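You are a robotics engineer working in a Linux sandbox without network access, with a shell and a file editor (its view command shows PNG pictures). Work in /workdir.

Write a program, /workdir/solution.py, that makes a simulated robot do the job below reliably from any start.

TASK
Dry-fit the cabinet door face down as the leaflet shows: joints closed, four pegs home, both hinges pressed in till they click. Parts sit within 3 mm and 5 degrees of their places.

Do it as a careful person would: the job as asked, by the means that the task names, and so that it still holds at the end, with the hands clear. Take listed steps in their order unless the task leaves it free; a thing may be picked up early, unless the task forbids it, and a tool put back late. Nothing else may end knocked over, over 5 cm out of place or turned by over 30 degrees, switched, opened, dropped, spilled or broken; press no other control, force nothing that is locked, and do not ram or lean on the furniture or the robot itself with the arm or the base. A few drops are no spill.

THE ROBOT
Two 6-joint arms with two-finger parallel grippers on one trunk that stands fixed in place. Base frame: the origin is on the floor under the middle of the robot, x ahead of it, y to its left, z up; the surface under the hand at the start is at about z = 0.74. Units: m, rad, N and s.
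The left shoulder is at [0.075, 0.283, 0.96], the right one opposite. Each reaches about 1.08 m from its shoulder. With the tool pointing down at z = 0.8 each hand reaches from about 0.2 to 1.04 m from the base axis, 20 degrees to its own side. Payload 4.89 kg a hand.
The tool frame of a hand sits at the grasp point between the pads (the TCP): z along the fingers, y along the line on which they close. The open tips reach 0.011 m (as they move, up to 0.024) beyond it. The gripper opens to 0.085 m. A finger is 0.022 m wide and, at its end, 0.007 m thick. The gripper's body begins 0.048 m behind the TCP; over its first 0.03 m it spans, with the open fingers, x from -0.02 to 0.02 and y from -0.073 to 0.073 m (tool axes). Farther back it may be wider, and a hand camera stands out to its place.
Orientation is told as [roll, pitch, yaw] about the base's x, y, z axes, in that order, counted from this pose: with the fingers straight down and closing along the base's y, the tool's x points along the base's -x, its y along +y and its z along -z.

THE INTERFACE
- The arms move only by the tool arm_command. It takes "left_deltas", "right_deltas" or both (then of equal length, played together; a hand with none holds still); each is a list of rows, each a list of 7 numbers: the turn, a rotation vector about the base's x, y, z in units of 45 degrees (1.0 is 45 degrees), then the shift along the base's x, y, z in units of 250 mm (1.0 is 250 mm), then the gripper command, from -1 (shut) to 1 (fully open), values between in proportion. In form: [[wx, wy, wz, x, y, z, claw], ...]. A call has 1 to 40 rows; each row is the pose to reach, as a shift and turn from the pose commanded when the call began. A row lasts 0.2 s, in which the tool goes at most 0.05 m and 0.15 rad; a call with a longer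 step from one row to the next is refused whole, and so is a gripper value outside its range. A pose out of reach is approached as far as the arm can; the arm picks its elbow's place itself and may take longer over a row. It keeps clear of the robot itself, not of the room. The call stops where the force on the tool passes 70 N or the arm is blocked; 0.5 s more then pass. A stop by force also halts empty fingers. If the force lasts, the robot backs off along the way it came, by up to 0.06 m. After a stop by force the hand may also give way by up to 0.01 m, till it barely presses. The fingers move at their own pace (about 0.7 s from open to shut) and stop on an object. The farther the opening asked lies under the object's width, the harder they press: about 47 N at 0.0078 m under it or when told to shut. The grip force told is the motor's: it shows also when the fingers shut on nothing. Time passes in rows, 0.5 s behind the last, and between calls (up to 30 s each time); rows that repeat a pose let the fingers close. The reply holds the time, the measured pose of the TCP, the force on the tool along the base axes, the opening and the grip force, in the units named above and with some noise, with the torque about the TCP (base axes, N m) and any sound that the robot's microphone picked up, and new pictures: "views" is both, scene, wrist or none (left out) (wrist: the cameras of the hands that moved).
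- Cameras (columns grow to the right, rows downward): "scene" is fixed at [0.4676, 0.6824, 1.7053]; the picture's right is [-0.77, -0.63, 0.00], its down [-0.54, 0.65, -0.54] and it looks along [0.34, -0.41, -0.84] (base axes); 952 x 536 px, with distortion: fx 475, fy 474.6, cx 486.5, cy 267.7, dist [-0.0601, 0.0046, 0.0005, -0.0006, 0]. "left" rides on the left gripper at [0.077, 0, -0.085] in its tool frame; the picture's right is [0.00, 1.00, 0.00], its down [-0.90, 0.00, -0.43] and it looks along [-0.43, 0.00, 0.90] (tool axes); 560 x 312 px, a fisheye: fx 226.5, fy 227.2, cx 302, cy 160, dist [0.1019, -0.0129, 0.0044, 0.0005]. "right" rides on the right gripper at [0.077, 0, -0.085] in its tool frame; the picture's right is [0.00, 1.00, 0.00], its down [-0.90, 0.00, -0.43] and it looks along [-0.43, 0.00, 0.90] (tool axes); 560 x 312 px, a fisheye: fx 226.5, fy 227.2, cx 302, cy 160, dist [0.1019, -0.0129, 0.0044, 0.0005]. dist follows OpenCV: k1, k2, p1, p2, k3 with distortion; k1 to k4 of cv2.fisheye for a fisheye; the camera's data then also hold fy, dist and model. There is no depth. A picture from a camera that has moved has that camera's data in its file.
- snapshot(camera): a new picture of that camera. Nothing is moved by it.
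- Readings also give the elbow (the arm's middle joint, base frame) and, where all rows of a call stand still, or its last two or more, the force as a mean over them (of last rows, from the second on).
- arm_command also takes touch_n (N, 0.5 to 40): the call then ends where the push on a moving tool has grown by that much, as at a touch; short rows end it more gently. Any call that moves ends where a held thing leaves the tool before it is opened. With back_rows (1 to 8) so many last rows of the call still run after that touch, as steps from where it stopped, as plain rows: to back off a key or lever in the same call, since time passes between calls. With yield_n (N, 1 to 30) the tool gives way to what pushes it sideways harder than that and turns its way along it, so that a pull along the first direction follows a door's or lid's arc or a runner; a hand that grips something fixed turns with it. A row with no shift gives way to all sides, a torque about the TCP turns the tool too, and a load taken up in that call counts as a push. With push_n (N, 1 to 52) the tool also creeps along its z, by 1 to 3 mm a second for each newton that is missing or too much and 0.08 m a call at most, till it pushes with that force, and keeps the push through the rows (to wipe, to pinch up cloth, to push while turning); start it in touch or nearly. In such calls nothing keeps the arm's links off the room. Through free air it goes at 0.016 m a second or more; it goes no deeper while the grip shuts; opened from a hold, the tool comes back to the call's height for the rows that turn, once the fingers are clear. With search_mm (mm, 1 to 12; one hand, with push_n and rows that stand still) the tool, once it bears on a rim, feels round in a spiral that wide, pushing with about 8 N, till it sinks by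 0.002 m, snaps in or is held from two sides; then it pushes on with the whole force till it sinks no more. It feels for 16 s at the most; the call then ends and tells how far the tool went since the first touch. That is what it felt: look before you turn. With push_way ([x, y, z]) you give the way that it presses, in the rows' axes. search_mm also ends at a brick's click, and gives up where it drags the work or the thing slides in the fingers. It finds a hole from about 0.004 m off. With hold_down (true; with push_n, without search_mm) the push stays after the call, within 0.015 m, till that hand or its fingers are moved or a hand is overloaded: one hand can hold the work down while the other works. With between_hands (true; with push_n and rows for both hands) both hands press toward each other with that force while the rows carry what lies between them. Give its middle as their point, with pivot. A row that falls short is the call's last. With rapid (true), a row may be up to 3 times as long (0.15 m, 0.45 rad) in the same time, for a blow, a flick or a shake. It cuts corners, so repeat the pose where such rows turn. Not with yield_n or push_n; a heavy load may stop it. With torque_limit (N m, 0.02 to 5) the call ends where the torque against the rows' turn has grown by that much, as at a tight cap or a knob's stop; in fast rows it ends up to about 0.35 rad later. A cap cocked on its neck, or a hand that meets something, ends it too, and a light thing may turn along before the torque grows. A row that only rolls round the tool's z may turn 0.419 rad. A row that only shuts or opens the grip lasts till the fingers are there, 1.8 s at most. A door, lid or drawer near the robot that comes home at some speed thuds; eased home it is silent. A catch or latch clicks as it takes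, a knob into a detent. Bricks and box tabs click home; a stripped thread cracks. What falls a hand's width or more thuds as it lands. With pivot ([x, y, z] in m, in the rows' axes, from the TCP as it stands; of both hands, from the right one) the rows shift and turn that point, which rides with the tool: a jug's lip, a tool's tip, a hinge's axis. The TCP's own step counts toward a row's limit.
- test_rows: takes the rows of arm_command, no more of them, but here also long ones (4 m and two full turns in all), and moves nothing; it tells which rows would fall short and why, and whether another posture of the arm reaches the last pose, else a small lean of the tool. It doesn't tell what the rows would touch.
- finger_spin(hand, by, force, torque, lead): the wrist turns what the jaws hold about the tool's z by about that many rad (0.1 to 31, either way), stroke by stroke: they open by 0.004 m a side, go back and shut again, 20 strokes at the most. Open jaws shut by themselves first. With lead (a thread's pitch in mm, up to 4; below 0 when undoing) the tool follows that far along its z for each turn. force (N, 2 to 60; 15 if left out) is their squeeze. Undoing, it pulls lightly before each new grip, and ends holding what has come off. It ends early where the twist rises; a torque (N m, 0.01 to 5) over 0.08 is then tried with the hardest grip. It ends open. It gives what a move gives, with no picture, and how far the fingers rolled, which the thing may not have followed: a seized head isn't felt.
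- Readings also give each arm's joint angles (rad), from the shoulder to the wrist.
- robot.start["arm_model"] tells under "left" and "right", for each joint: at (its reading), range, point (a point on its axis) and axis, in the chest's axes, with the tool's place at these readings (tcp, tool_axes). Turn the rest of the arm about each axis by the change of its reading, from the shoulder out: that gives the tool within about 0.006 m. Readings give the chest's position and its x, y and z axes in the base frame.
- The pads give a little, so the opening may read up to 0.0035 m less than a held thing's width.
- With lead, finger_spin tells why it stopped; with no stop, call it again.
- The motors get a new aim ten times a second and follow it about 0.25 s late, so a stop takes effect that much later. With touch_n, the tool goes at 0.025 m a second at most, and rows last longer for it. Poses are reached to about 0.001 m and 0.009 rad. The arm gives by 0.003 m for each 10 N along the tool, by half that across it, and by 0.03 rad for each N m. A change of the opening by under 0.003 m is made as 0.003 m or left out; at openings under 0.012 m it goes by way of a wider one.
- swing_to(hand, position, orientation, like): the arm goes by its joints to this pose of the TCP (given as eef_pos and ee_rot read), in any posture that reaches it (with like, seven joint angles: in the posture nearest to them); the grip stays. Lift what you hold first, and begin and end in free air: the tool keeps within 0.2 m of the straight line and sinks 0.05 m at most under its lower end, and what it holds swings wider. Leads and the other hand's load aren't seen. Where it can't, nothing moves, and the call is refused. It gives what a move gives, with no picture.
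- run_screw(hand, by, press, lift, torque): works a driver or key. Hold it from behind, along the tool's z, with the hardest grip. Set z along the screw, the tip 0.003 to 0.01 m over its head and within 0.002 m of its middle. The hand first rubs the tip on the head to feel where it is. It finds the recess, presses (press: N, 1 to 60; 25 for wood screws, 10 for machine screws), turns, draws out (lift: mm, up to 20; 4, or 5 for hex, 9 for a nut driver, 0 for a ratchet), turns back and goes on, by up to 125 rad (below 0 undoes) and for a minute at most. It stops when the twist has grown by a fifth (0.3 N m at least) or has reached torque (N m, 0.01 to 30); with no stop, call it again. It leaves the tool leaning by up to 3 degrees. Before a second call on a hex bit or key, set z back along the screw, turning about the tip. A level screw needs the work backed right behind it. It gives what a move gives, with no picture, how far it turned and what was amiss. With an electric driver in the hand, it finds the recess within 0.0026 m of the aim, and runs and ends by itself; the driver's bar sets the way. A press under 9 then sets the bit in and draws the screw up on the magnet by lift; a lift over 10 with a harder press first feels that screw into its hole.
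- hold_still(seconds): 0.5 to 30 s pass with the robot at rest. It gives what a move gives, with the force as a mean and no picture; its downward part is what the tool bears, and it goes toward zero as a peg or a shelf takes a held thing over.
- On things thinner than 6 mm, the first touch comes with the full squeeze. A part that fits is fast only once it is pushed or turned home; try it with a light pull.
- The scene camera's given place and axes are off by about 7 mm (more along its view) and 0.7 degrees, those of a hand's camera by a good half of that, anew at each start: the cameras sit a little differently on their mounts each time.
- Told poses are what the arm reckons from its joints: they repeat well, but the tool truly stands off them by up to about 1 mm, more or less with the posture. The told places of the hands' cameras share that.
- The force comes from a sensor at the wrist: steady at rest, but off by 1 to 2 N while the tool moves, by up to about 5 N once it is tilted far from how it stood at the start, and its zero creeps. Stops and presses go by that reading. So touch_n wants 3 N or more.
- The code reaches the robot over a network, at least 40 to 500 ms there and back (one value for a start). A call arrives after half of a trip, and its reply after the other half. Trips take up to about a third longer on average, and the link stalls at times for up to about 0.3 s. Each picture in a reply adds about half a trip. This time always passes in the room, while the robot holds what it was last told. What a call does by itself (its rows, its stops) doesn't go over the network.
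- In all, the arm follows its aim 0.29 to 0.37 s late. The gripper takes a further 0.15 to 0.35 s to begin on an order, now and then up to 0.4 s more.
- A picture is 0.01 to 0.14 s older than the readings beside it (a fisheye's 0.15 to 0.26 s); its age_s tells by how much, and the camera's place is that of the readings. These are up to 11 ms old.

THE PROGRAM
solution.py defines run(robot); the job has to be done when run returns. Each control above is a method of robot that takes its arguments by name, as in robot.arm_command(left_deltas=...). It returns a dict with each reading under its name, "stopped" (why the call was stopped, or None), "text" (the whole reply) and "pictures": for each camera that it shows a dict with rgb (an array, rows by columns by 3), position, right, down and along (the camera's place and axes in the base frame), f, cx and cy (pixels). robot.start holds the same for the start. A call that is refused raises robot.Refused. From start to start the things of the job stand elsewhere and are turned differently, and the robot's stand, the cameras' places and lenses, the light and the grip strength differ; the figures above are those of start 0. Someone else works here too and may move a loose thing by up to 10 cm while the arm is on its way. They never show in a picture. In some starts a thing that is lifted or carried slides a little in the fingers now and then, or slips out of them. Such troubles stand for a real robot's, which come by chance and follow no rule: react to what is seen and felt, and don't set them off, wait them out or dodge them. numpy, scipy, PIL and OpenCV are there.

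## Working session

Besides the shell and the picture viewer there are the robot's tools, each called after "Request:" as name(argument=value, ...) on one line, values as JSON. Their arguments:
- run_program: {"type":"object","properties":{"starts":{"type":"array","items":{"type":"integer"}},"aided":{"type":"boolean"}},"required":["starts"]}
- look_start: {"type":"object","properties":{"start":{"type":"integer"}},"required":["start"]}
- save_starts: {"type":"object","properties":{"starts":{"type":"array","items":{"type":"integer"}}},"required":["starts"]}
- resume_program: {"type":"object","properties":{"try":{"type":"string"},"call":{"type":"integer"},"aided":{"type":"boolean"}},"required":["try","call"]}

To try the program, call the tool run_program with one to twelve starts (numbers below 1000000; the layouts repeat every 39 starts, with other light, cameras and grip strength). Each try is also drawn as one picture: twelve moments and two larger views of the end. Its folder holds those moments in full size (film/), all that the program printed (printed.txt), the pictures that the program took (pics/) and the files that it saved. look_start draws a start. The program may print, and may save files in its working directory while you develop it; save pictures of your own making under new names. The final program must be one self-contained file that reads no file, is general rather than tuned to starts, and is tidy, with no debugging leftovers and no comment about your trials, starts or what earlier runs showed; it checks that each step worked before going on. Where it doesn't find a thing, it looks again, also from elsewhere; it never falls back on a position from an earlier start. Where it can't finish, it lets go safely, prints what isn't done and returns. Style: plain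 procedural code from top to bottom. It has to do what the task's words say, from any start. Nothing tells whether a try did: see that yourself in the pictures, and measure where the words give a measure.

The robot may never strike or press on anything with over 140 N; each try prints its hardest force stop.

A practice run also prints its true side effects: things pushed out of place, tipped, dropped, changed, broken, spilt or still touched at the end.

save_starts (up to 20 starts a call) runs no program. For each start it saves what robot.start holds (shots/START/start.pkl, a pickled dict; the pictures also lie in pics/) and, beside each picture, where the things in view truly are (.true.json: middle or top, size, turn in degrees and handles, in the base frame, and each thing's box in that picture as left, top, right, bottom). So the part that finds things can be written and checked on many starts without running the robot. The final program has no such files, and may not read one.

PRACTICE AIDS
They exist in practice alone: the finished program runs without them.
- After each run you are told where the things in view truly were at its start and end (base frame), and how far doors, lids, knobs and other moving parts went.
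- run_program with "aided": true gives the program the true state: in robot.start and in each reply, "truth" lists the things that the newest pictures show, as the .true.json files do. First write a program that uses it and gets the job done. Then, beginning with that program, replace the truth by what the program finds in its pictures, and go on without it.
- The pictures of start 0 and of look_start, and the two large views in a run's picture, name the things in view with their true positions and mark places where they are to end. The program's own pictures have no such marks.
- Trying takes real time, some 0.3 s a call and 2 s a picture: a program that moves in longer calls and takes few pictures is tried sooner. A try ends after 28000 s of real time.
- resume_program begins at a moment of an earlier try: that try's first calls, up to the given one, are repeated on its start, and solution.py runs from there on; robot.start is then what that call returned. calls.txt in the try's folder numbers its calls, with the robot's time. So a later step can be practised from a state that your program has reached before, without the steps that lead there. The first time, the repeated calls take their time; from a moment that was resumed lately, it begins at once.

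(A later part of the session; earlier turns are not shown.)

```bash
cd /workdir; cat src/f_find.py src/g_handle.py
```

```text
# ---------------------------------------------------------------- looking for the parts

AREA = (0.53, -0.62), (1.17, 0.86)
ENOUGH = {"hinge stile": 0.6, "plain stile": 0.7, "rail": 0.7, "plank": 0.8, "hinge": 0.6, "peg": 0.8}


def of_kind(kind, placed):
    return [part for part in parts if part["kind"] == kind and part["placed"] == placed]


def overview():
    """Pictures of the whole table, each time from a little elsewhere."""
    swing = (0, 1, -1)[state["overviews"] % 3]
    state["overviews"] += 1
    views = []
    for hand, lanes in (("left", (0.66, 0.43, 0.19)), ("right", (-0.06, -0.25, -0.44))):
        use(hand)
        state[hand] = 0.085
        for x, y in [(0.66, y) for y in lanes] + [(0.82, y) for y in lanes[::-1]]:
            fly(hand, frame([x, y + 0.04 * swing, 1.02], 20 * DEG * swing, -5 * DEG * (x > 0.7)) @ DOWN)
            views.append(picture(hand))
    return views


def view_of(hand, point, yaw=0, distance=0.2):
    """A picture of a point from above, or from as nearly above as the hand can get."""
    inward = unit(([0.06, 0.42 * SIDE[hand], 0] - point) * [1, 1, 0])
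    poses, costs = [], []
    for pitch in (0, -10, -20, -30):
        for pull in np.arange(0, 0.3, 0.02):
            T = frame(point + pull * inward, yaw * DEG, pitch * DEG) @ DOWN
            poses.append(T @ frame(distance * np.array([0.43, 0, -0.9]) - [0.077, 0, -0.085]))
            costs.append(pull / 0.03 - pitch / 20)
    state[hand] = 0.085
    costs += strain(hand, np.array(poses), room_map(), hand_points(0.085))
    travel(hand, poses[costs.argmin()])
    return picture(hand)


def find_leaflet(views):
    """Where the sheet stands behind the fence, by its white margins."""
    y, up = np.meshgrid(np.arange(-0.12, 0.12, CELL), np.linspace(0.006, 0.06, 7))
    score = 0
    for view in views:
        for side in (-1, 1):
            white = []
            for out in (0.205, 0.215):
                pixels = project(view, apply(state["place"], np.dstack([0.069 + up / 2, y + side * out, up - 0.028])))
                rgb = sample(view["image"], pixels) + 8
                white.append(np.where(sample(view["room"], pixels) > 3, rgb[..., 2] / rgb[..., 0], np.nan))
            score = score + np.nan_to_num(np.clip(white[0] - white[1], -0.15, 0.15)).sum(0)
    return state["place"] @ frame(y[0, np.convolve(score, np.ones(5), "same").argmax()] * Y)


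def find_door():
    """Find the hinge stile at the fence, and set both hand cameras right by it."""
    views = overview()
    places = spot(["hinge stile"], views, *AREA)["hinge stile"]
    if not len(places):
        raise Trouble("the hinge stile is not to be seen")
    x, y, yaw = places[0]
    state["place"] = frame([x, y, BOARD + 0.019], wrap(2 * yaw) / 2)
    state["leaflet"] = find_leaflet(views)
    for hand in ("right", "left"):
        own = [view_of(hand, state["place"][:3, 3], yaw, distance)
               for yaw, distance in ((70, 0.26), (0, 0.26), (0, 0.18), (-70, 0.26))]
        own.append(view_of(hand, state["place"][:3, 3], -120 * SIDE[hand], 0.26))
        own += [view for view in views if view["hand"] == hand]
        stile = {"kind": "hinge stile", "pose": state["place"], "placed": True}
        told = mounts[hand]
        fit([stile], own, (12, 8, 8, 5, 5, 3, 2, 1.5), give=1e-5, calibrate=True)
        fit([stile, {"kind": "pads", "pose": np.eye(4)}], own, give=1e-5, calibrate=True)
        log("calibrated", hand, stile["pose"][:3, 3], agreement(stile, own), (inverse(told) @ mounts[hand])[:3, 3])  # DBG
        if agreement(stile, own)[0] < ENOUGH["hinge stile"]:
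            mounts[hand] = told
            raise Trouble("the hinge stile is not to be seen clearly")
    state["place"] = stile["pose"]
    state["leaflet"] = find_leaflet(views)
    log("leaflet", offset_mm(state["place"], state["leaflet"]))  # DBG
    parts.append(stile)
    survey(views)


def taken(kind, points):
    """Whether points of a part of this kind would lie in one that is known, or on the leaflet."""
    x, y, _ = apply(inverse(state["leaflet"]), np.mean(points, axis=0))
    rivals = [part for part in parts if part["kind"] == kind or (part["kind"] in WOOD and kind != "hinge")]
    return (x > 0.055 and abs(y) < 0.215) or any(inside(part, points, 0.002).mean() > 0.15 for part in rivals)


def identify(views):
    """Find all parts that are not yet placed."""
    parts[:] = [part for part in parts if part["placed"]]
    wanted = [kind for kind in COUNT if len(of_kind(kind, True)) < COUNT[kind]]
    shapes = [kind for kind in wanted if kind != "peg"] + ["standing hinge"] * ("hinge" in wanted)
    places = spot(shapes, views, *AREA)
    places["peg"] = spot_pegs(views, *apply(state["place"], [(-0.3, -0.44, 0), (0.04, 0.44, 0)])[:, :2])
    for kind in wanted:
        missing, found = COUNT[kind] - len(of_kind(kind, True)), []
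        for shape in [kind] + ["standing hinge"] * (kind == "hinge"):
            free = [place for place in places[shape] if not taken(kind, [(*place[:2], BOARD + 0.01)])]
            found += [recognise(kind, guesses(shape, *place), views)
                      for place in free[:40 if kind == "peg" else missing + 3]]
        found.sort(key=lambda part: -part["score"])
        log("candidates", kind, [round(part["score"], 2) for part in found[:7]])  # DBG
        for part in found:
            if part["score"] > ENOUGH[kind] and len(of_kind(kind, False)) < missing:
                if not taken(kind, apply(part["pose"], body(kind) * 0.6)):
                    settle(part, nearest_views(views, part["pose"][:3, 3], 4))
                    if kind == "rail" and groove_evidence(part, views) < 0:
                        part["pose"] = part["pose"] @ HALF_TURN
                    parts.append(part)
                    log("found", describe(part))  # DBG


def survey(views=()):
    """Find the loose parts afresh, looking again from elsewhere while any is missing."""
    views = list(views) or overview()
    for looks_left in (2, 1, 0):
        identify(views)
        if len(parts) == sum(COUNT.values()) or not looks_left:
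            break
        views = overview() + views[:12]
    state["holder"] = state["holder"] or [flat(shifted(state["place"], part["pose"][:3, 3] - state["place"][:3, 3]),
                                               BOARD + 0.019) for part in of_kind("peg", False)]


def confirm(part, views):
    """Measure a loose part anew in close views. Tells whether it lay as it was thought to."""
    kind, before = part["kind"], part["pose"]
    found = recognise(kind, [before], views)
    if found["score"] < ENOUGH[kind] + 0.12:
        shifts = lattice((-0.008, -0.008, 0), (0.008, 0.008, 0), 0.009)[::2] * (2 if kind in WOOD else 0.7)
        found = recognise(kind, [before] + [shifted(before, by) for by in shifts], views)
    log("confirm", kind, round(found["score"], 2), describe(found), "moved", offset_mm(before, found.get("pose", before)))  # DBG
    if found["score"] < ENOUGH[kind]:
        raise Trouble("a %s is not where it was" % kind)
    part["pose"] = found["pose"]
    settle(part, views)
    if kind == "rail": log("groove", groove_evidence(part, views))  # DBG
    if kind == "rail" and groove_evidence(part, views) < -0.05:
        part["pose"] = part["pose"] @ HALF_TURN
    return np.linalg.norm(apply(part["pose"], body(kind)) - apply(before, body(kind)), axis=1).max() < 0.008


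def remeasure(part, views):
    """Measure a part of the door anew in close views."""
    before = part["pose"]
    for reaches in ((4, 3, 2, 1.5), (10, 6, 4, 2, 1.5)):
        part["pose"] = before
        fit([part], views, reaches, give=1e-5)
        share, count = agreement(part, views)
        log("remeasure", part["kind"], round(share, 2), count, "moved", offset_mm(before, part["pose"]))  # DBG
        if share > 0.55 and count > 20:
            return
    part["pose"] = before
    raise Trouble("the %s is not where it was" % part["kind"])


# ---------------------------------------------------------------- taking and leaving parts

ZONE = (-0.275, -0.16, -0.03), (0.03, 0.16, 0.03)  # what the assembly needs, from the door's place


def check_hold(hand, part):
    if abs(readings[hand + "_width"] - THICKNESS[part["kind"]]) > 0.0025:
        raise Trouble("the %s hand does not hold the %s" % (hand, part["kind"]))


def close_on(hand, part, grasp):
    """Come down on a part that has just been measured, and grip it."""
    goal = part["pose"] @ grasp
    state[hand] = opening_for(part["kind"])
    if miss(hand, backed(goal, 0.09)) > 0.012:
        travel(hand, backed(goal, 0.07))
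    move(hand, backed(goal, 0.028), 0.03)
    if move(hand, goal, 0.004, touch_n=7):
        raise Trouble("a finger met something beside the %s" % part["kind"])
    move_exactly(hand, goal)
    grip(hand, 0)
    check_hold(hand, part)
    part["grasp"] = grasp


def take(part, leg):
    """Look at a part closely and lift it, unless it lies otherwise than was planned for."""
    hand, part["pose"] = leg["hand"], leg["from"]
    log("take", describe(part), hand, "cost", round(leg["cost"], 1), "tool", describe_tool(leg["from"] @ leg["grasp"]), "->", describe_tool(leg["to"] @ leg["grasp"]), leg["last"])  # DBG
    state[hand] = opening_for(part["kind"])
    above = backed(part["pose"] @ leg["grasp"], 0.09)
    sideways = np.array([-1, 1, -0.6, 0.6]) * (0.125 if part["kind"] in WOOD else 0.07)
    sides = np.array([above @ frame(by * Y) for by in sideways])
    costs = strain(hand, sides, room_map(), hand_points(state[hand])) + [0, 0, 1.5, 1.5]
    views = []
    for pose in [sides[costs.argmin()]] * int(np.isfinite(costs.min())) + [above]:
        travel(hand, pose)
        views.append(picture(hand))
    if not confirm(part, views):
        return False
    close_on(hand, part, leg["grasp"])
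    state["held"] = part
    nudge(hand, 0.03 * Z, 0.015)
    check_hold(hand, part)
    return True


def let_go(hand):
    grip(hand, min(0.085, readings[hand + "_width"] + 0.011))
    state["held"] = None
    move(hand, backed(tool(hand), 0.07), 0.025)


def lower(hand, part, pose):
    """Carry a part over a pose and ease it down. Tells whether it got there."""
    goal = pose @ part["grasp"]
    travel(hand, shifted(goal, 0.025 * Z), part)
    check_hold(hand, part)
    move(hand, goal, 0.003, touch_n=5)
    check_hold(hand, part)
    return tool(hand)[2, 3] < goal[2, 3] + 0.008


def bring(part, targets, extra=0, but_last=False):
    """Bring a part to one of the targets; with but_last, give the last leg instead of going it."""
    for other in list(parts):
        higher = middle(other)[2] > middle(part)[2] + 0.001
        if higher and not other["placed"] and inside(part, apply(other["pose"], body(other["kind"])), 0.004).any():
            put_aside(other)
    for _ in range(6):
        leg = plan(part, targets, extra)
        if not np.isfinite(leg["cost"]):
            raise Trouble("there is no way to move the %s" % part["kind"])
        if leg["last"] and but_last:
            return leg
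        if take(part, leg):
            if not lower(leg["hand"], part, leg["to"]):
                raise Trouble("something lies where the %s is to go" % part["kind"])
            part["pose"] = leg["to"]
            let_go(leg["hand"])
            if leg["last"]:
                return leg
    raise Trouble("the %s does not get to its place" % part["kind"])


def middle(part):
    return apply(part["pose"], body(part["kind"])).mean(0)


def put_aside(part):
    spots, costs = free_spots(part["kind"], room_map(part, [(state["place"], ZONE)]))
    if not len(spots):
        raise Trouble("there is no room to put the %s aside" % part["kind"])
    bring(part, spots, costs)


def clear(box, but):
    """Put aside what lies in a box, the part that is easiest to get at first."""
    while lying_in(box, but):
        put_aside(min(lying_in(box, but), key=awkwardness))


def awkwardness(part):
    return grasp_costs(part["kind"], [part["pose"]], room_map(part)).min()


def lying_in(box, but):
    """The loose parts, but for one, that reach into a box given from the door's place."""
    def reaches_in(part):
        q = apply(inverse(state["place"]) @ part["pose"], body(part["kind"]))
        return ((q > box[0]) & (q < box[1])).all(1).any()
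    return [part for part in parts if part is not but and not part["placed"] and reaches_in(part)]


def recover():
    """Put back what a hand still holds, and get the hand free."""
    hand, part = state["working"], state["held"]
    if part and readings[hand + "_width"] > 0.004:
        try:
            nudge(hand, 0.02 * Z, 0.015)
            lower(hand, part, part["pose"])
        except Trouble:
            nudge(hand, -0.15 * Z, 0.004, touch_n=5)
    if hand:
        let_go(hand)
```

```bash
cd /workdir; cat src/h_steps.py src/z_run.py dev/dbg.py dev/mock.py
```

```text
# ---------------------------------------------------------------- the frame and the planks

RAIL_X, RAIL_Y, PLAIN_X = -0.101, 0.125, -0.202  # places in the door, from the hinge stile
PLANK_RISE = 0.0066


def door():
    return of_kind("hinge stile", True)[0]["pose"]


def mouth():
    """The door's frame as the free ends of the two rails give it."""
    ends = [apply(rail["pose"], [0, 0.09 * np.sign(rail["pose"][1, 0]), 0]) for rail in of_kind("rail", True)]
    yaw = np.mean([wrap(2 * yaw_of(rail["pose"]) - np.pi) / 2 for rail in of_kind("rail", True)])
    log("rail ends apart", np.linalg.norm(ends[0] - ends[1]), "yaws", [round(wrap(2 * yaw_of(rail["pose"]) - np.pi) / 2 / DEG, 2) for rail in of_kind("rail", True)])  # DBG
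    return frame(np.mean(ends, axis=0), yaw) @ frame([0.09 - RAIL_X, 0, 0])


def along_door(T, by):
    return shifted(T, state["place"][:3, :3] @ by)


def upright_grasp(part, poses):
    """The hand and the upright grasp in the middle that do best for all these poses of a part."""
    costs = grasp_costs(part["kind"], poses, room_map(part))[0]
    grasps = GRASPS[part["kind"]][0]
    stretch = np.array([posture(hand, poses[-1] @ grasps)[0] for hand in SIDE])
    costs = costs + 100 * np.maximum(0, stretch - 0.77) + 20 * (abs(grasps[:, 1, 3]) > 0.001)
    h, g = np.unravel_index(costs.argmin(), costs.shape)
    return list(SIDE)[h], grasps[g]


def slide_in(hand, part, grasp, home, entry, short):
    """Grip a part that lies behind its joint and slide it in till it is short of home by so
    much. It enters the joint at the distance entry from home."""
    close_on(hand, part, grasp)
    goal, behind = home @ grasp, part["pose"] @ grasp
    for sideways, up in ((0, 0), (0.0007, 0), (-0.0007, 0), (0, 0.0007), (0, -0.0007), (0.0015, 0), (-0.0015, 0)):
        start = along_door(goal, [-entry - 0.004, sideways, up])
        if start[2, 3] > tool(hand)[2, 3] + 0.003:
            nudge(hand, (start[2, 3] - tool(hand)[2, 3]) * Z, 0.004)
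        move(hand, start, 0.003, touch_n=6)
        move_exactly(hand, start)
        check_hold(hand, part)
        deep = min(0.012, entry - short)
        jammed = move(hand, along_door(start, [0.004 + deep, 0, 0]), 0.0006, touch_n=5)
        if not jammed and entry - deep > short:
            move(hand, along_door(goal, [-short, sideways, up]), 0.002 if short > 0 else 0.0008, touch_n=5)
        left = (inverse(state["place"]) @ goal - inverse(state["place"]) @ tool(hand))[0, 3]
        log("slid", part["kind"], sideways, up, "jammed", jammed, "left", round(left * 1000, 1), "F", force(hand))  # DBG
        if left < entry - 0.007:
            part.update(pose=along_door(home, [-left, 0, 0]), placed=True)
            return let_go(hand)
        nudge(hand, -0.004 * X, 0.002)
    move(hand, behind, 0.004, touch_n=6)
    raise Trouble("the %s does not enter its joint" % part["kind"])


def push(part, home, firmly):
    """Push a part that has entered its joint home with the flanks of the fingers."""
    rail = part["kind"] == "rail"
    opening, rear = (0.012, 0.104) if rail else (0.085, 0.025)
    at = [frame(T[:3, 3], yaw_of(state["place"])) @ frame([-rear - 0.011, 0, fingertip(opening) - 0.011]) @ DOWN
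          for T in (part["pose"], home)]
    hand = min(SIDE, key=lambda hand: posture(hand, at[1])[0] - 0.04 * (hand == state["working"]))
    start = along_door(at[0], [-0.006, 0, 0])
    state[hand] = opening
    travel(hand, shifted(start, 0.03 * Z))
    if move(hand, start, 0.004, touch_n=7):
        raise Trouble("a finger met something behind the %s" % part["kind"])
    gap = np.linalg.norm(at[1][:3, 3] - start[:3, 3])
    if not move(hand, along_door(at[1], [-0.004, 0, 0]), 0.0015, touch_n=firmly):
        move(hand, along_door(at[1], [0.004, 0, 0]), 0.0004, touch_n=firmly)
    log("pushed", part["kind"], "from", round(gap * 1000, 1), "left", offset_mm(at[1], tool(hand)), "F", force(hand))  # DBG
    part["pose"] = along_door(home, [min(0, tool(hand)[0, 3] - at[1][0, 3]), 0, 0])
    nudge(hand, -0.005 * X, 0.005)
    nudge(hand, 0.05 * Z)
    return hand


def gap_of(part, home):
    """How far the ends of a part are from home."""
    ends = [(0, s * WOOD[part["kind"]][0], 0) for s in (-1, 1)]
    gap = np.abs(apply(part["pose"], ends) - apply(home, ends))[:, 0].max()
    log("gap", part["kind"], offset_mm(home, part["pose"]), round(gap * 1000, 2))  # DBG
    return gap


def fit_rail():
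    lanes = {side: ((-0.265, side * RAIL_Y - 0.05, -0.03), (0, side * RAIL_Y + 0.05, 0.03)) for side in (-1, 1)}
    for rail in of_kind("rail", True):
        del lanes[np.sign(rail["pose"][1, 0])]
    places = {side: frame([RAIL_X, side * RAIL_Y, 0], side * 90 * DEG) for side in lanes}
    stages = {side: along_door(door() @ places[side], [-0.042, 0, 0]) for side in lanes}
    rail, side = min(((rail, side) for rail in loose("rail") for side in lanes),
                     key=lambda c: len(lying_in(lanes[c[1]], c[0])) + np.linalg.norm(middle(c[0]) - stages[c[1]][:3, 3]))
    clear(lanes[side], rail)
    for _ in range(3):
        bring(rail, [stages[side]])
        hand, grasp = upright_grasp(rail, [rail["pose"], door() @ places[side]])
        points = apply(door(), [(-0.13, 0.01 * side, 0), (-0.05, 0.11 * side, 0)])
        views = [view_of(hand, point) for point in points]
        remeasure(of_kind("hinge stile", True)[0], views)
        if confirm(rail, views):
            slide_in(hand, rail, grasp, door() @ places[side], 0.028, -0.001)
            rail["home"] = places[side]
            return close_joint(rail, hand)
    raise Trouble("the rail does not stay where it is laid")


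def fit_across(kind, place, stage_x, entry, short):
    """Fit a plank or the plain stile between or onto the rails."""
    part = min(loose(kind), key=lambda part: len(lying_in(ZONE, part)) + np.linalg.norm(middle(part) - door()[:3, 3]))
    clear(ZONE, part)
    stage = flat(door() @ frame([stage_x, 0, 0], yaw_of(place)), BOARD + WOOD[kind][2])
    for _ in range(3):
        bring(part, likes(kind, stage))
        part["pose"] = stage
        hand, grasp = upright_grasp(part, [stage, along_door(door() @ place, [-short, 0, 0])])
        views = [view_of(hand, point) for point in apply(door(), [(-0.18, -0.07, 0), (-0.18, 0.07, 0)])]
        for rail in of_kind("rail", True):
            remeasure(rail, views)
        if confirm(part, views):
            slide_in(hand, part, grasp, mouth() @ place, entry, short)
            part["home"] = place
            return close_joint(part, hand, push(part, door() @ place, 4))
    raise Trouble("the %s does not stay where it is laid" % kind)


def close_joint(part, hand, *_):
    """Look whether a part is home, and push it on while it is not."""
    for firmly in (5, 6.5, 8, None):
        x, y = part["home"][:2, 3]
        points = [(x - 0.04, 0.5 * y, 0), (-0.05, 0.9 * y, 0)] if y else [(x + 0.02, -0.06, 0), (x + 0.02, 0.06, 0)]
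        views = [view_of(state["working"], point) for point in apply(door(), points)]
        remeasure(of_kind("hinge stile", True)[0], views)
        remeasure(part, views)
        if gap_of(part, door() @ part["home"]) < 0.0012:
            part["closed"] = True
            return
        if firmly:
            push(part, door() @ part["home"], firmly)
    raise Trouble("the joint of the %s does not close" % part["kind"])


def fit_plank():
    place = frame([-0.05 * (len(of_kind("plank", True)) + 1), 0, PLANK_RISE - 0.007])
    fit_across("plank", place, -0.24, place[0, 3] + 0.202, 0.018)


def fit_plain_stile():
    fit_across("plain stile", frame([PLAIN_X, 0, 0], np.pi), -0.25, 0.028, 0.016)


def loose(kind):
    if not of_kind(kind, False):
        raise Trouble("no %s is to be seen" % kind)
    return of_kind(kind, False)


# ---------------------------------------------------------------- pegs and hinges

def fetch_for(part, stile, place):
    """Measure a hole of a stile, take the part for it, and hold it just over the hole."""
    kind = part["kind"]
    for _ in range(3):
        leg = bring(part, likes(kind, stile["pose"] @ place), but_last=True)
        hand, seat = leg["hand"], inverse(stile["pose"]) @ leg["to"]
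        points = apply(stile["pose"], [place[:3, 3] * [1, k, 0] for k in (0.3, 1)])
        remeasure(stile, [view_of(hand, point, distance=0.18) for point in points])
        if take(part, leg):
            goal = stile["pose"] @ seat @ part["grasp"]
            travel(hand, shifted(goal, 0.04 * Z), part)
            check_hold(hand, part)
            return hand, goal
    raise Trouble("the %s does not stay where it is" % kind)


def height_over(hand, goal):
    return tool(hand)[2, 3] - goal[2, 3]


def enter(hand, goal, depth):
    """Lower what the hand holds into a hole of this depth, feeling for it if it meets the rim."""
    move(hand, shifted(goal, (depth + 0.004) * Z), 0.01)
    move_exactly(hand, shifted(goal, (depth + 0.004) * Z))
    nudge(hand, -0.011 * Z, 0.0006, touch_n=5)
    log("entered", round(height_over(hand, goal) * 1000, 1), "of", depth, "F", force(hand))  # DBG
    if height_over(hand, goal) > depth - 0.003:
        follow(hand, [tool(hand)] * 2, push_n=12, search_mm=4, push_way=[0, 0, -1])
        log("searched", offset_mm(goal, tool(hand)), "F", force(hand), readings["text"][:400])  # DBG
    if height_over(hand, goal) > depth - 0.003:
        raise Trouble("the hole is not to be found")


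def press(hand, most, done):
    """Press straight down in small steps till done says so or the force is at its most."""
    for _ in range(16):
        if done() or force(hand)[2] > most:
            break
        nudge(hand, np.r_[0.0001 * force(hand)[:2], -0.003], 0.001)
        log("press", tool(hand)[:3, 3], "F", force(hand), state["sounds"])  # DBG


def fit_peg():
    holes = [(stile, y) for stile in of_kind("hinge stile", True) + of_kind("plain stile", True)
             for y in (-RAIL_Y, RAIL_Y)]
    holes = [(stile, y) for stile, y in holes if not any(
        inside(peg, apply(stile["pose"], [-0.013, y, 0]), 0.01) for peg in of_kind("peg", True))]
    stile, y = holes[0]
    place = frame([-0.013, y, 0.004])
    peg = min(loose("peg"), key=lambda peg: plan(peg, likes("peg", stile["pose"] @ place), relays=False)["cost"])
    hand, goal = fetch_for(peg, stile, place)
    enter(hand, goal, 0.016)
    peg.update(pose=stile["pose"] @ place, placed=True)
    state["held"] = None
    press(hand, 14, lambda: False)
    log("peg at", offset_mm(goal, tool(hand)))  # DBG
    let_go(hand)
    peg["closed"] = True


def fit_hinge():
    stile = of_kind("hinge stile", True)[0]
    place = frame([0.0025, 0.07 if of_kind("hinge", True) else -0.07, 0.027])
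    hinge = min(loose("hinge"), key=awkwardness)
    hand, goal = fetch_for(hinge, stile, place)
    enter(hand, goal, 0.012)
    hinge.update(pose=stile["pose"] @ place, placed=True)
    state["held"], state["sounds"] = None, ""
    press(hand, 55, lambda: state["sounds"])
    log("hinge at", offset_mm(goal, tool(hand)), state["sounds"])  # DBG
    let_go(hand)
    hinge["closed"] = True


# ---------------------------------------------------------------- the job

STEPS = (("hinge stile", find_door), ("rail", fit_rail), ("plank", fit_plank),
         ("plain stile", fit_plain_stile), ("peg", fit_peg), ("hinge", fit_hinge))


def run(robot):
    state.update(robot=robot, left=0.085, right=0.085, working="right", held=None, holder=[], overviews=0, sounds="")
    readings.update(robot.start)
    restore()  # DBG
    troubles = 0
    for kind, step in STEPS:
        while len(of_kind(kind, True)) < COUNT[kind]:
            checkpoint(kind)  # DBG
            try:
                step()
            except Trouble as trouble:
                print("TROUBLE:", trouble)
                troubles += 1
                recover()
                if troubles > MAX_TROUBLES:
                    print("Not done:", kind)
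                    return
                if parts:
                    survey()
    park(state["working"])


# DEBUG HELPERS
import pickle, time, base64
np.set_printoptions(precision=4, suppress=True, linewidth=200)
CALLS = [0]
TRACE = open("trace.txt", "w")
def log(*a):
    s = " ".join(str(x) for x in a).replace("np.float64", "")
    print("[%d %.0fs]" % (CALLS[0], readings.get("clock", 0)), s, flush=True); TRACE.write("## " + s + "\n")
def trace(hand, reply, n, options):
    CALLS[0] += 1
    TRACE.write("%d %.1f %s n=%d %s p=%s r=%s F=%s w=%.4f %s %s\n" % (CALLS[0], reply["clock"], hand, n, options, reply[hand + "_eef_pos"], reply[hand + "_ee_rot"], reply[hand + "_contact_force"], reply[hand + "_width"], (reply["stopped"] or "")[:110], reply.get("heard", ""))); TRACE.flush()
    if reply.get("heard"): log("HEARD", reply["heard"])
    if reply["stopped"] and "as much as was asked" not in reply["stopped"]: log("STOPPED", reply["stopped"])
def keep(hand, shot):
    CALLS[0] += 1
    pic = dict(shot); pic["rgb"] = cv2.imencode(".png", shot["rgb"], [cv2.IMWRITE_PNG_COMPRESSION, 1])[1]
    pickle.dump(dict(pic=pic, h=hand, rd={k: v for k, v in readings.items() if k.startswith(hand)}, mounts=dict(mounts), parts=parts, place=state.get("place")), open("v%04d.pkl" % CALLS[0], "wb"))
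def describe(part):
    if "pose" not in part: return part["kind"]
    T = part["pose"]; return "%s %s yaw %.1f lean %.1f" % (part["kind"], T[:3, 3], yaw_of(T) / DEG, lean_of(T) / DEG)
def describe_tool(T):
    return "%s %s" % (T[:3, 3].round(3), Rotation.from_matrix((T @ DOWN)[:3, :3]).as_euler("xyz", degrees=True).round())
def offset_mm(a, b):
    return "%s %.2fdeg" % (((b[:3, 3] - a[:3, 3]) * 1000).round(1), turn_vector(b[:3, :3] @ a[:3, :3].T)[2] / DEG)
def checkpoint(kind):
    log("==== step", kind, "cpu", round(time.process_time()))
    pickle.dump(dict(parts=parts, mounts=mounts, state={k: v for k, v in state.items() if k != "robot"}, calls=CALLS[0]), open("ck%04d.pkl" % CALLS[0], "wb"))
def restore():
    if RESUME:
        d = pickle.loads(base64.b64decode(RESUME)); parts[:] = d["parts"]; mounts.update(d["mounts"]); state.update(d["state"]); CALLS[0] = d["calls"]
import sys,glob,json,time,os
os.chdir('/tmp')
for f in sorted(glob.glob('/workdir/src/[a-z]_*.py')): exec(compile(open(f).read(),f,'exec'))
exec(open('/workdir/dev/dbg.py').read());RESUME=None;MAX_TROUBLES=0
V=os.environ.get('V');LOG=[]
def log(*a):
    LOG.append(a)
    if V or a[0]=='awkward travel' or (a[0]=='take' and a[4]>6): print('   ',*a)
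checkpoint=lambda k:None;trace=lambda *a:None
class Bot:
    def __init__(s):
        s.start={};s.rows=0;s.calls=0
        for h in SIDE: s.start.update({h+'_eef_pos':[.58,.32*SIDE[h],1.04],h+'_ee_rot':[0,0,0],h+'_width':.085,h+'_contact_force':[0,0,0]})
    def arm_command(s,**k):
        h=[x for x in SIDE if x+'_deltas' in k][0];rows=np.array(k[h+'_deltas']);T=tool(h);s.rows+=len(rows);s.calls+=1
        assert len(rows)<=40
        P=np.vstack([np.zeros(7),rows])
        assert np.linalg.norm(np.diff(P[:,3:6],axis=0),axis=1).max()*.25<=.05
        assert max(np.linalg.norm(turn_vector(turn(a[:3]*45*DEG)@turn(b[:3]*45*DEG).T)) for a,b in zip(P,P[1:]))<=.15
        T[:3,3]+=rows[-1,3:6]*.25;T[:3,:3]=turn(rows[-1,:3]*45*DEG)@T[:3,:3]
        w=state[h] or THICKNESS[CUR[0]]
        return {'stopped':None,'text':'',h+'_eef_pos':T[:3,3],h+'_ee_rot':Rotation.from_matrix((T@DOWN)[:3,:3]).as_euler('xyz'),h+'_width':w}
CUR=[None];PICS=[0]
def picture(h): PICS[0]+=1
def confirm(p,v): CUR[0]=p['kind'];return True
def remeasure(p,v):
    if 'home' in p: p['pose']=door()@p['home']
def press(*a): pass
def survey(*a): pass
KN={'grooved rail':'rail','beadboard plank':'plank','cup hinge':'hinge','plain stile':'plain stile'}
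def load(s):
    t=json.load(open(f'/workdir/shots/{s}/pics/000_scene.true.json'));t=t if isinstance(t,list) else t['things']
    b=[o for o in t if o['name']=='door parts board'][0]['centre']
    state['place']=frame([b[0]+.125,b[1],.768]);parts[:]=[dict(kind='hinge stile',pose=state['place'],placed=True)]
    state['leaflet']=state['place']
    for o in t:
        k=KN.get(o['name'])
        if not k: continue
        yaw=(o['yaw']+(0 if k=='rail' else 90))*DEG
        if k=='hinge': T=frame(o['centre'],yaw,-o['tilt']*DEG)
        else:
            best=None
            for az in np.arange(0,360,10)*DEG:
                T=frame(o['centre'],yaw);T[:3,:3]=turn(np.array([np.cos(az),np.sin(az),0])*o['tilt']*DEG)@T[:3,:3];T=T@frame([0,0,WOOD[k][2]/2])
                q=apply(T,body(k));c=(q[:,2]-floor(q)).min()
                if best is None or c>best[0]: best=(c,T)
            T=best[1]
        parts.append(dict(kind=k,pose=T,placed=False))
    for i in range(4): parts.append(dict(kind='peg',pose=state['place']@frame([0,-.2-.04*i,.001]),placed=False))
    state['holder']=[state['place']@frame([0,-.2-.04*i,0]) for i in range(4)]
for s in map(int,sys.argv[1:]):
    parts.clear();LOG.clear();PICS[0]=0;t0=time.time();b=Bot()
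    STEPS=(('hinge stile',lambda:load(s)),)+STEPS[1:]
    run(b)
    T=[l for l in LOG if l[0]=='take']
    print(s,'takes',len(T),'maxcost',max(l[4] for l in T),'calls',b.calls,'rows',b.rows,'pics',PICS[0],'cpu',round(time.time()-t0),flush=True)
```

```bash
cd /workdir; ls runs; cat runs/009_start2/printed.txt | cut -c1-260
```

```text
003_start2
004_start2
005_start2
006_start2
007_start0
007_start10
007_start12
007_start13
007_start21
007_start22
007_start24
007_start30
007_start33
007_start36
007_start38
007_start4
008_start7
009_start2
[0 0s] ==== step hinge stile cpu 0
[37 62s] calibrated right [0.8995 0.1295 0.768 ] ((0.9224024266396456), 1615) [0.0016 0.0057 0.0038]
[48 84s] calibrated left [0.8997 0.1297 0.768 ] ((0.9617225995422338), 1668) [ 0.0048 -0.0019 -0.0028]
[48 84s] leaflet [  0. -14.   0.] 0.00deg
[48 84s] candidates plain stile [(0.92), (0.61), (0.56), (0.45)]
[48 84s] found plain stile [ 0.7238 -0.314   0.7679] yaw -110.0 lean 7.0
[48 84s] candidates rail [(0.99), (0.85), (0.58), (0.53), (0.47)]
[48 84s] found rail [0.7662 0.0006 0.768 ] yaw -30.0 lean 0.0
[48 84s] found rail [ 0.7353 -0.1702  0.7672] yaw -90.1 lean 2.2
[48 84s] candidates plank [(1.0), (0.98), (0.97), (0.71), (0.63), (0.25)]
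[48 84s] found plank [0.7357 0.4298 0.761 ] yaw 90.0 lean 0.0
[48 84s] found plank [0.7357 0.3449 0.761 ] yaw 90.0 lean 0.0
[48 84s] found plank [0.7355 0.5147 0.761 ] yaw 90.0 lean 0.0
[48 84s] candidates hinge [(0.98), (0.93), (0.5), (0.48), (0.41), (0.33), (0.32)]
[48 84s] found hinge [0.7543 0.2664 0.7611] yaw -155.8 lean 106.0
[48 84s] found hinge [0.9532 0.5204 0.7568] yaw 169.0 lean 110.9
[48 84s] candidates peg [(0.98), (0.97), (0.97), (0.95), (0.63), (0.61), (0.61)]
[48 84s] found peg [ 0.8998 -0.1909  0.769 ] yaw 0.4 lean 0.0
[48 84s] found peg [ 0.9003 -0.0707  0.769 ] yaw 0.1 lean 0.0
[48 84s] found peg [ 0.8998 -0.1507  0.769 ] yaw -0.0 lean 0.0
[48 84s] found peg [ 0.9003 -0.1107  0.769 ] yaw 0.0 lean 0.0
[48 84s] ==== step rail cpu 31
[48 84s] take rail [0.7662 0.0006 0.768 ] yaw -30.0 lean 0.0 left cost 0.4 tool [0.766 0.001 0.774] [-0.  0. 60.] -> [0.757 0.005 0.774] [-0. -0.  0.] True
[53 116s] confirm rail 0.97 rail [0.7663 0.0008 0.7678] yaw -30.0 lean 0.2 moved [ 0.1  0.1 -0.2] -0.01deg
[53 116s] groove 0.485692918621802
[68 141s] remeasure hinge stile 0.97 242 moved [-0.2 -0.   0. ] -0.02deg
[68 141s] confirm rail 0.96 rail [0.7583 0.0053 0.7654] yaw -89.8 lean 6.9 moved [ 1.6  0.6 -2.6] 0.11deg
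[68 141s] groove -0.033743543408539786
[80 162s] slid rail 0 0 jammed True left 26.3 F [-1.9  0.2 -0.7]
[86 174s] slid rail 0.0007 0 jammed True left 23.2 F [-0.8  0.  -2.1]
[92 184s] slid rail -0.0007 0 jammed True left 26.1 F [-0.9 -0.2 -0.3]
[98 194s] slid rail 0 0.0007 jammed True left 26.0 F [-0.3 -0.7 -1.5]
[105 210s] slid rail 0 -0.0007 jammed False left 8.6 F [ 0.3  0.1 -2.2]
[111 217s] remeasure hinge stile 0.97 243 moved [ 0.2 -0.3  0. ] -0.18deg
[111 217s] remeasure rail 0.96 136 moved [-0.3 -0.5  0. ] 0.34deg
[111 217s] gap rail [-8.7 -0.6 -0. ] 0.52deg 8.69
[115 229s] pushed rail from 14.7 left [ 1.1 -0.4  0.6] -0.15deg F [-1.6 -0.9 -0.3]
[121 237s] remeasure hinge stile 0.97 233 moved [0.5 0.  0. ] 0.24deg
[121 237s] remeasure rail 0.96 126 moved [ 1.6 -0.4  0. ] 0.19deg
[121 237s] gap rail [ 0.6 -0.  -0. ] -0.04deg 0.59
[121 237s] ==== step rail cpu 34
[121 237s] take hinge [0.7543 0.2664 0.7611] yaw -155.8 lean 106.0 left cost 0.7 tool [0.757 0.269 0.78 ] [   3.   -2. -156.] -> [0.617 0.603 0.771] [ 0.  0. 30.] True
[126 247s] confirm hinge 0.92 hinge [0.7531 0.2662 0.7606] yaw -156.5 lean 103.0 moved [-1.3 -0.3 -0.5] -0.58deg
[138 271s] take rail [ 0.7353 -0.1702  0.7672] yaw -90.1 lean 2.2 left cost 1.7 tool [ 0.735 -0.17   0.773] [  2.  -0. 180.] -> [0.757 0.254 0.774] [-0. -0.  0.] True
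[143 282s] confirm rail 0.84 rail [ 0.7351 -0.1696  0.7677] yaw -90.0 lean 3.4 moved [-0.2  0.6  0.5] 0.14deg
[143 282s] groove 0.3554243871029972
[159 311s] remeasure hinge stile 0.95 248 moved [ 0.3 -0.1  0. ] -0.08deg
[159 311s] confirm rail 0.97 rail [0.7569 0.2539 0.7683] yaw 90.4 lean 0.3 moved [-0.1 -0.4  0.3] 0.37deg
[159 311s] groove 0.33080165861076805
[171 329s] slid rail 0 0 jammed True left 32.4 F [ 1.  -0.5  1.3]
[177 337s] slid rail 0.0007 0 jammed True left 31.2 F [ 0.4 -0.2  1.2]
[183 344s] slid rail -0.0007 0 jammed True left 32.4 F [-0.1 -0.1 -0.7]
[190 362s] slid rail 0 0.0007 jammed False left -0.8 F [-2.8 -1.2 -1.1]
[196 369s] remeasure hinge stile 0.98 223 moved [-0.2 -0.7  0. ] -0.03deg
[196 369s] remeasure rail 0.96 123 moved [-0.6 -0.4  0. ] -0.09deg
[196 369s] gap rail [ 0.4  0.3 -0. ] -0.06deg 0.41
[196 369s] ==== step plank cpu 39
[196 369s] take plank [0.7357 0.3449 0.761 ] yaw -90.0 lean 0.0 left cost 0.6 tool [0.736 0.345 0.772] [-0.  0.  0.] -> [0.66  0.129 0.772] [ 0.  0. 90.] True
[200 374s] confirm plank 0.99 plank [0.7356 0.3447 0.7617] yaw -90.1 lean 0.3 moved [-0.1 -0.3  0.7] -0.08deg
[215 402s] remeasure rail 0.97 127 moved [-0.2 -0.1  0. ] 0.06deg
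[215 402s] remeasure rail 0.87 123 moved [-0.2  0.1  0. ] 0.01deg
[215 402s] confirm plank 0.99 plank [0.6604 0.1276 0.7623] yaw 0.1 lean 0.9 moved [ 0.2 -1.1  1.3] 0.18deg
[215 402s] rail ends apart 0.25024370770571425 yaws [(0.09), (-0.08)]
[230 446s] slid plank 0 0 jammed False left 18.3 F [-0.8 -0.9 -3. ]
[236 465s] pushed plank from 23.9 left [ 0.1 -0.3 -0. ] -0.04deg F [-1.  -0.9  0. ]
[242 472s] remeasure hinge stile 0.99 251 moved [ 0.2 -0.1  0. ] 0.03deg
[242 472s] remeasure plank 0.98 48 moved [ 0.4 -0.   0. ] 0.09deg
[242 472s] gap plank [ 0.2  0.1 -0. ] 0.06deg 0.36
[242 472s] ==== step plank cpu 43
[242 472s] take plank [0.7357 0.4298 0.761 ] yaw -90.0 lean 0.0 left cost 0.6 tool [0.736 0.43  0.772] [-0. -0.  0.] -> [0.66  0.129 0.772] [ 0.  0. 90.] True
[246 476s] confirm plank 0.99 plank [0.7357 0.4298 0.7614] yaw -90.0 lean 0.2 moved [-0.1 -0.1  0.4] -0.07deg
[261 506s] remeasure rail 0.96 120 moved [ 0.  -0.3 -0. ] -0.21deg
[261 506s] remeasure rail 0.93 116 moved [ 0.1 -1.2  0. ] 0.17deg
[261 506s] confirm plank 0.98 plank [0.6605 0.1276 0.7616] yaw 0.4 lean 0.7 moved [ 0.1 -1.1  0.6] 0.42deg
[261 506s] rail ends apart 0.2487509380570157 yaws [(-0.12), (0.09)]
[274 532s] slid plank 0 0 jammed True left 98.7 F [-0.6 -0.2  1. ]
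[280 541s] slid plank 0.0007 0 jammed True left 99.6 F [ 0.8 -0.4  0. ]
[287 562s] slid plank -0.0007 0 jammed False left 18.0 F [0.3 0.3 0.1]
[293 579s] pushed plank from 23.7 left [-0.1 -0.3 -0.5] -0.15deg F [-0.3 -0.1 -0.3]
[299 586s] remeasure hinge stile 0.98 184 moved [ 0.1 -0.1  0. ] -0.05deg
[299 586s] remeasure plank 0.98 48 moved [ 0.3 -0.   0. ] -0.03deg
[299 586s] gap plank [ 0.1  0.  -0. ] 0.02deg 0.1
[299 586s] ==== step plank cpu 46
[299 586s] take plank [0.7355 0.5147 0.761 ] yaw 90.0 lean 0.0 left cost 0.7 tool [0.736 0.515 0.772] [  -0.    0. -180.] -> [0.661 0.129 0.772] [ 0.  0. 90.] True
[304 596s] confirm plank 0.99 plank [0.7352 0.5152 0.7619] yaw 90.0 lean 0.4 moved [-0.3  0.5  0.9] 0.01deg
[319 624s] remeasure rail 0.95 103 moved [ 0.2 -0.4  0. ] 0.20deg
[319 624s] remeasure rail 0.95 101 moved [ 0.1 -0.1  0. ] 0.11deg
[319 624s] confirm plank 0.98 plank [0.6612 0.1283 0.7618] yaw 0.1 lean 0.8 moved [ 0.7 -0.4  0.8] 0.20deg
[319 624s] rail ends apart 0.24920039960689064 yaws [(0.08), (0.2)]
[333 657s] slid plank 0 0 jammed False left 18.4 F [ 0.1 -0.3 -0.4]
[339 674s] pushed plank from 24.2 left [-0.2 -0.2 -0.1] -0.04deg F [ 0.4 -0.7 -0.1]
[345 681s] remeasure hinge stile 0.9 131 moved [ 0.6 -0.2  0. ] 0.54deg
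[345 681s] remeasure plank 0.98 48 moved [ 0.5 -0.1 -0. ] 0.07deg
[345 681s] gap plank [-0.4  1.5 -0. ] -0.47deg 1.16
[345 681s] ==== step plain stile cpu 49
[345 681s] take plain stile [ 0.7238 -0.314   0.7679] yaw -110.0 lean 7.0 right cost 0.8 tool [ 0.724 -0.315  0.774] [  7.   2. -20.] -> [0.651 0.126 0.774] [  0.   0. -90.] True
[350 691s] confirm plain stile 0.99 plain stile [ 0.7238 -0.314   0.7679] yaw -110.0 lean 7.3 moved [ 0.1 -0.  -0. ] -0.00deg
[366 724s] remeasure rail 0.94 89 moved [-0.3 -0.4  0. ] 0.22deg
[366 724s] remeasure rail 0.95 80 moved [-0.  -0.1  0. ] 0.00deg
[366 724s] confirm plain stile 1.0 plain stile [0.6515 0.1257 0.7678] yaw -179.5 lean 0.3 moved [ 0.4 -0.4 -0.2] 0.06deg
[366 724s] rail ends apart 0.24987487003400224 yaws [(0.3), (0.2)]
[375 747s] slid plain stile 0 0 jammed False left 16.0 F [-0.5  0.2  0.2]
[381 764s] pushed plain stile from 22.4 left [-0.6 -0.3 -0.3] -0.15deg F [ 0.  -0.1  0.4]
[387 771s] remeasure hinge stile 0.85 128 moved [-0.1  0.1  0. ] -0.37deg
[387 771s] remeasure plain stile 0.99 148 moved [0.3 1.2 0. ] -0.51deg
[387 771s] gap plain stile [-0.2 -0.2 -0. ] -0.14deg 0.56
[387 771s] ==== step peg cpu 52
[392 783s] remeasure hinge stile 0.99 266 moved [-0.7 -0.1  0. ] -0.11deg
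[392 783s] take peg [ 0.9003 -0.1107  0.769 ] yaw 0.0 lean 0.0 right cost 1.4 tool [ 0.898 -0.111  0.8  ] [ -0. -10.   0.] -> [0.886 0.002 0.803] [ -0. -10.  30.] True
[396 788s] confirm peg 0.88 peg [ 0.8999 -0.1107  0.769 ] yaw -0.0 lean 0.1 moved [-0.4 -0.   0. ] -0.05deg
[409 811s] entered 15.0 of 0.016 F [0.  0.2 1.1]
[410 814s] STOPPED stopped in row 2 (right hand): it sank and bears again, or is held from two sides; the commanded pose is now the measured one
[410 814s] searched [ 0.5 -0.2 -0.3] -0.31deg F [0.  1.  1.6] clock: 814.5
left_eef_pos: [0.52, 0.5494, 1.0598]
left_ee_rot: [-0.003, -0.002, -0.002]
left_contact_force: [0.7, -0.6, 0.9]
left_mean force: [0.59, -0.66, 0.63]
left_torque: [0.07, 0.09, -0.01]
left_width: 0.0853
left_finger_force: 0.0
left_joint angles: [-0.56, -0.058, 0.0, 1.841, 1.782, 1.566, -0.564]
left_elbow: [0.0429, 0.4009, 1.3841]
right_eef_pos: [0.8855, 0.0017, 0.8027]
right_ee_rot: [0.
[411 816s] press [0.8854 0.0018 0.8027] F [-1.1 -0.1  6. ] 
[412 818s] press [0.8854 0.0018 0.8027] F [-2.6  0.  10.8] 
[413 820s] press [0.8854 0.0019 0.8027] F [-4.4 -0.7 15.6] 
[413 820s] peg at [ 0.4  0.  -0.3] -0.33deg
[415 823s] ==== step peg cpu 55
[420 835s] remeasure hinge stile 0.99 245 moved [0.2 0.1 0. ] 0.02deg
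[420 835s] take peg [ 0.9003 -0.0707  0.769 ] yaw -29.9 lean 0.0 left cost 2.5 tool [ 0.896 -0.068  0.801] [  0. -20. -30.] -> [0.882 0.255 0.804] [  0. -20. -15.] True
[424 840s] confirm peg 0.91 peg [ 0.9005 -0.0704  0.769 ] yaw -29.8 lean 0.2 moved [0.3 0.3 0. ] 0.05deg
[437 865s] entered 9.9 of 0.016 F [-0.1 -0.2  0.6]
[438 867s] press [0.8819 0.2544 0.8103] F [-0.3  0.1  1.3] 
[439 868s] press [0.8823 0.2545 0.8074] F [-0.6  0.6  1.6] 
[440 870s] press [0.8822 0.2542 0.8045] F [-0.5  0.4  1.3] 
[441 872s] press [0.8823 0.2543 0.8039] F [-1.8  0.6  6.8] 
[442 874s] press [0.8823 0.2544 0.8039] F [-2.6  0.6 12.1] 
[443 876s] press [0.8822 0.2545 0.8038] F [-0.9  0.4 17.1] 
[443 876s] peg at [-0.2 -0.2  0. ] -0.09deg
[445 879s] ==== step peg cpu 57
[450 891s] remeasure plain stile 0.99 180 moved [-0.1 -0.2 -0. ] 0.00deg
[450 891s] take peg [ 0.8998 -0.1507  0.769 ] yaw -0.0 lean 0.0 right cost 2.0 tool [ 0.897 -0.151  0.8  ] [ -0. -10.  -0.] -> [0.71  0.251 0.803] [ -0. -10.  45.] True
[454 897s] confirm peg 0.93 peg [ 0.9004 -0.1506  0.769 ] yaw -0.0 lean 0.1 moved [0.6 0.2 0. ] -0.03deg
[467 921s] entered 9.3 of 0.016 F [0.4 0.5 0.1]
[468 923s] press [0.71   0.2506 0.8094] F [0.2 0.9 0.7] 
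[469 925s] press [0.7101 0.2504 0.8066] F [-0.1  1.   0.6] 
[470 927s] press [0.7101 0.2504 0.8033] F [0.  0.8 0.4] 
[471 928s] press [0.7101 0.2504 0.8031] F [-1.  -0.1  5.3] 
[472 930s] press [0.7101 0.2504 0.8031] F [-2.  -1.2 10.4] 
[473 932s] press [0.7102 0.2506 0.8031] F [-3.2 -2.  15.1] 
[473 932s] peg at [ 0.4 -0.1  0.1] 0.07deg
[475 936s] ==== step peg cpu 59
[479 942s] remeasure plain stile 0.98 158 moved [0. 0. 0.] -0.01deg
[479 942s] take peg [ 0.8998 -0.1909  0.769 ] yaw 15.4 lean 0.0 right cost 1.0 tool [ 0.897 -0.192  0.8  ] [  0. -10.  15.] -> [0.709 0.001 0.803] [ -0. -10.  30.] True
[483 947s] confirm peg 0.95 peg [ 0.9002 -0.1906  0.769 ] yaw 15.3 lean 0.1 moved [0.3 0.2 0. ] -0.09deg
[496 971s] entered 9.2 of 0.016 F [-0.8  0.8  0.2]
[497 972s] press [0.7092 0.0009 0.8094] F [-0.2  0.6  1.1] 
[498 974s] press [0.7093 0.0007 0.8065] F [0.1 0.2 0.3] 
[499 976s] press [0.7095 0.0013 0.8036] F [-0.4  0.7  0.5] 
[500 978s] press [0.7094 0.0015 0.8029] F [-1.8 -0.3  6. ] 
[501 980s] press [0.7094 0.0015 0.8029] F [-3.  -1.1 11.9] 
[502 981s] press [0.7093 0.0015 0.8029] F [-1.9 -2.2 17.5] 
[502 981s] peg at [ 0.   0.3 -0.1] -0.07deg
[504 985s] ==== step hinge cpu 62
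[504 985s] take hinge [0.6194 0.6047 0.752 ] yaw 30.0 lean 104.0 left cost 3.8 tool [0.612 0.601 0.767] [  0. -52.  30.] -> [0.628 0.483 0.792] [  0.  52. 120.] False
[509 996s] confirm hinge 0.98 hinge [0.62   0.6052 0.7526] yaw 30.4 lean 105.5 moved [0.7 0.6 0.6] 0.35deg
[524 1025s] remeasure hinge stile 0.97 232 moved [ 0.1 -0.2  0. ] 0.10deg
[524 1025s] take hinge [0.6361 0.4689 0.788 ] yaw 120.0 lean 0.0 left cost 0.9 tool [0.637 0.468 0.795] [  0. -25. 120.] -> [0.902 0.058 0.802] [  0. -25.   0.] True
[528 1032s] confirm hinge 0.75 hinge [0.6394 0.4666 0.7887] yaw 121.6 lean 3.5 moved [ 3.3 -2.3  0.7] 1.58deg
[541 1057s] entered 12.3 of 0.012 F [-0.2  0.6  2.8]
[542 1062s] STOPPED stopped in row 2 (left hand): it sank and bears again, or is held from two sides; the commanded pose is now the measured one
[542 1062s] searched [-1.1 -0.5  2.2] -0.06deg F [0.1 0.3 3.5] clock: 1062.1
left_eef_pos: [0.9009, 0.0576, 0.804]
left_ee_rot: [0.002, -0.429, 0.0]
left_contact_force: [0.1, 0.3, 3.5]
left_mean force: [-1.49, 1.04, 7.86]
left_torque: [-0.02, 0.1, -0.02]
left_width: 0.0179
left_finger_force: 49.0
left_joint angles: [0.291, 1.072, 0.0, 0.976, 2.461, 1.693, 0.267]
left_elbow: [0.415, 0.3061, 1.1629]
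right_eef_pos: [0.52, -0.5499, 1.0607]
right_ee_rot: [0.003, 0
[543 1064s] press [0.901  0.0576 0.8039] F [-0.7  0.8  6.8] 
[544 1066s] press [0.901  0.0576 0.8039] F [-1.6  1.3 11.4] 
[545 1067s] press [0.9009 0.0576 0.8038] F [-2.8  1.8 15.9] 
[546 1069s] press [0.9009 0.0575 0.8038] F [-3.6  2.5 21. ] 
[547 1071s] press [0.9008 0.0576 0.8037] F [-2.   1.8 25.1] 
[548 1073s] press [0.9009 0.0576 0.8035] F [-3.5  0.3 30. ] 
[549 1074s] press [0.9007 0.0577 0.8033] F [-1.1  1.3 34.4] 
[550 1076s] HEARD snap
[550 1076s] press [0.9005 0.0579 0.8024] F [-6.1  3.3 37.5] snap
[550 1076s] hinge at [-1.5 -0.2  0.6] -0.15deg snap
[552 1080s] ==== step hinge cpu 66
[552 1080s] take hinge [0.9532 0.5204 0.7568] yaw 169.0 lean 110.9 left cost 5.7 tool [0.957 0.521 0.778] [  2.   8. 169.] -> [0.652 0.452 0.782] [ 0. 15.  0.] False
[557 1091s] confirm hinge 0.98 hinge [0.9523 0.5191 0.7564] yaw 171.3 lean 113.3 moved [-0.9 -1.3 -0.4] 2.11deg
[569 1114s] take hinge [0.6528 0.452  0.761 ] yaw -0.0 lean 104.0 left cost 3.5 tool [0.645 0.452 0.776] [  0. -52.   0.] -> [0.636 0.4   0.792] [-0. 52. 90.] False
[573 1121s] confirm hinge 0.96 hinge [0.6524 0.4526 0.762 ] yaw -0.2 lean 105.5 moved [-0.4  0.6  1. ] -0.23deg
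[588 1150s] remeasure hinge stile 0.96 158 moved [ 0.1 -0.2  0. ] -0.06deg
[588 1150s] take hinge [0.6362 0.3841 0.788 ] yaw 90.0 lean 0.0 left cost 0.7 tool [0.636 0.383 0.795] [  0. -25.  90.] -> [0.902 0.198 0.802] [  0. -25.   0.] True
[592 1157s] confirm hinge 0.76 hinge [0.6373 0.3779 0.7891] yaw 90.4 lean 3.4 moved [ 1.1 -6.2  1.1] 0.41deg
[603 1178s] entered 10.2 of 0.012 F [-0.9 -1.2  1.3]
[604 1181s] STOPPED stopped in row 2 (left hand): it sank and bears again, or is held from two sides; the commanded pose is now the measured one
[604 1181s] searched [-0.2 -0.1  1.5] -0.49deg F [-0.4 -0.1  2.2] clock: 1181.0
left_eef_pos: [0.9018, 0.1978, 0.8033]
left_ee_rot: [-0.002, -0.433, -0.007]
left_contact_force: [-0.4, -0.1, 2.2]
left_mean force: [-2.56, 0.08, 6.15]
left_torque: [0.01, 0.02, -0.01]
left_width: 0.0179
left_finger_force: 49.5
left_joint angles: [0.115, 0.958, 0.0, 1.218, 2.608, 1.614, 0.098]
left_elbow: [0.405, 0.3727, 1.2041]
right_eef_pos: [0.5201, -0.55, 1.0607]
right_ee_rot: [0
[605 1183s] press [0.9018 0.1978 0.8032] F [-1.1  0.   6.4] 
[606 1184s] press [0.9018 0.1978 0.8032] F [-2.1  0.2 11.3] 
[607 1186s] press [0.9018 0.1978 0.8031] F [-3.1  0.7 16.5] 
[608 1188s] press [0.9017 0.1977 0.803 ] F [-4.4  1.  21. ] 
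[609 1190s] press [0.9016 0.1978 0.8029] F [-3.   0.2 25.2] 
[610 1192s] press [0.9018 0.198  0.8028] F [-4.6  0.5 29.4] 
[611 1193s] HEARD snap
[611 1193s] press [0.9016 0.1979 0.8014] F [-5.5  0.7 33.7] snap
[611 1193s] hinge at [-0.4 -0.  -0.4] -0.38deg snap
```

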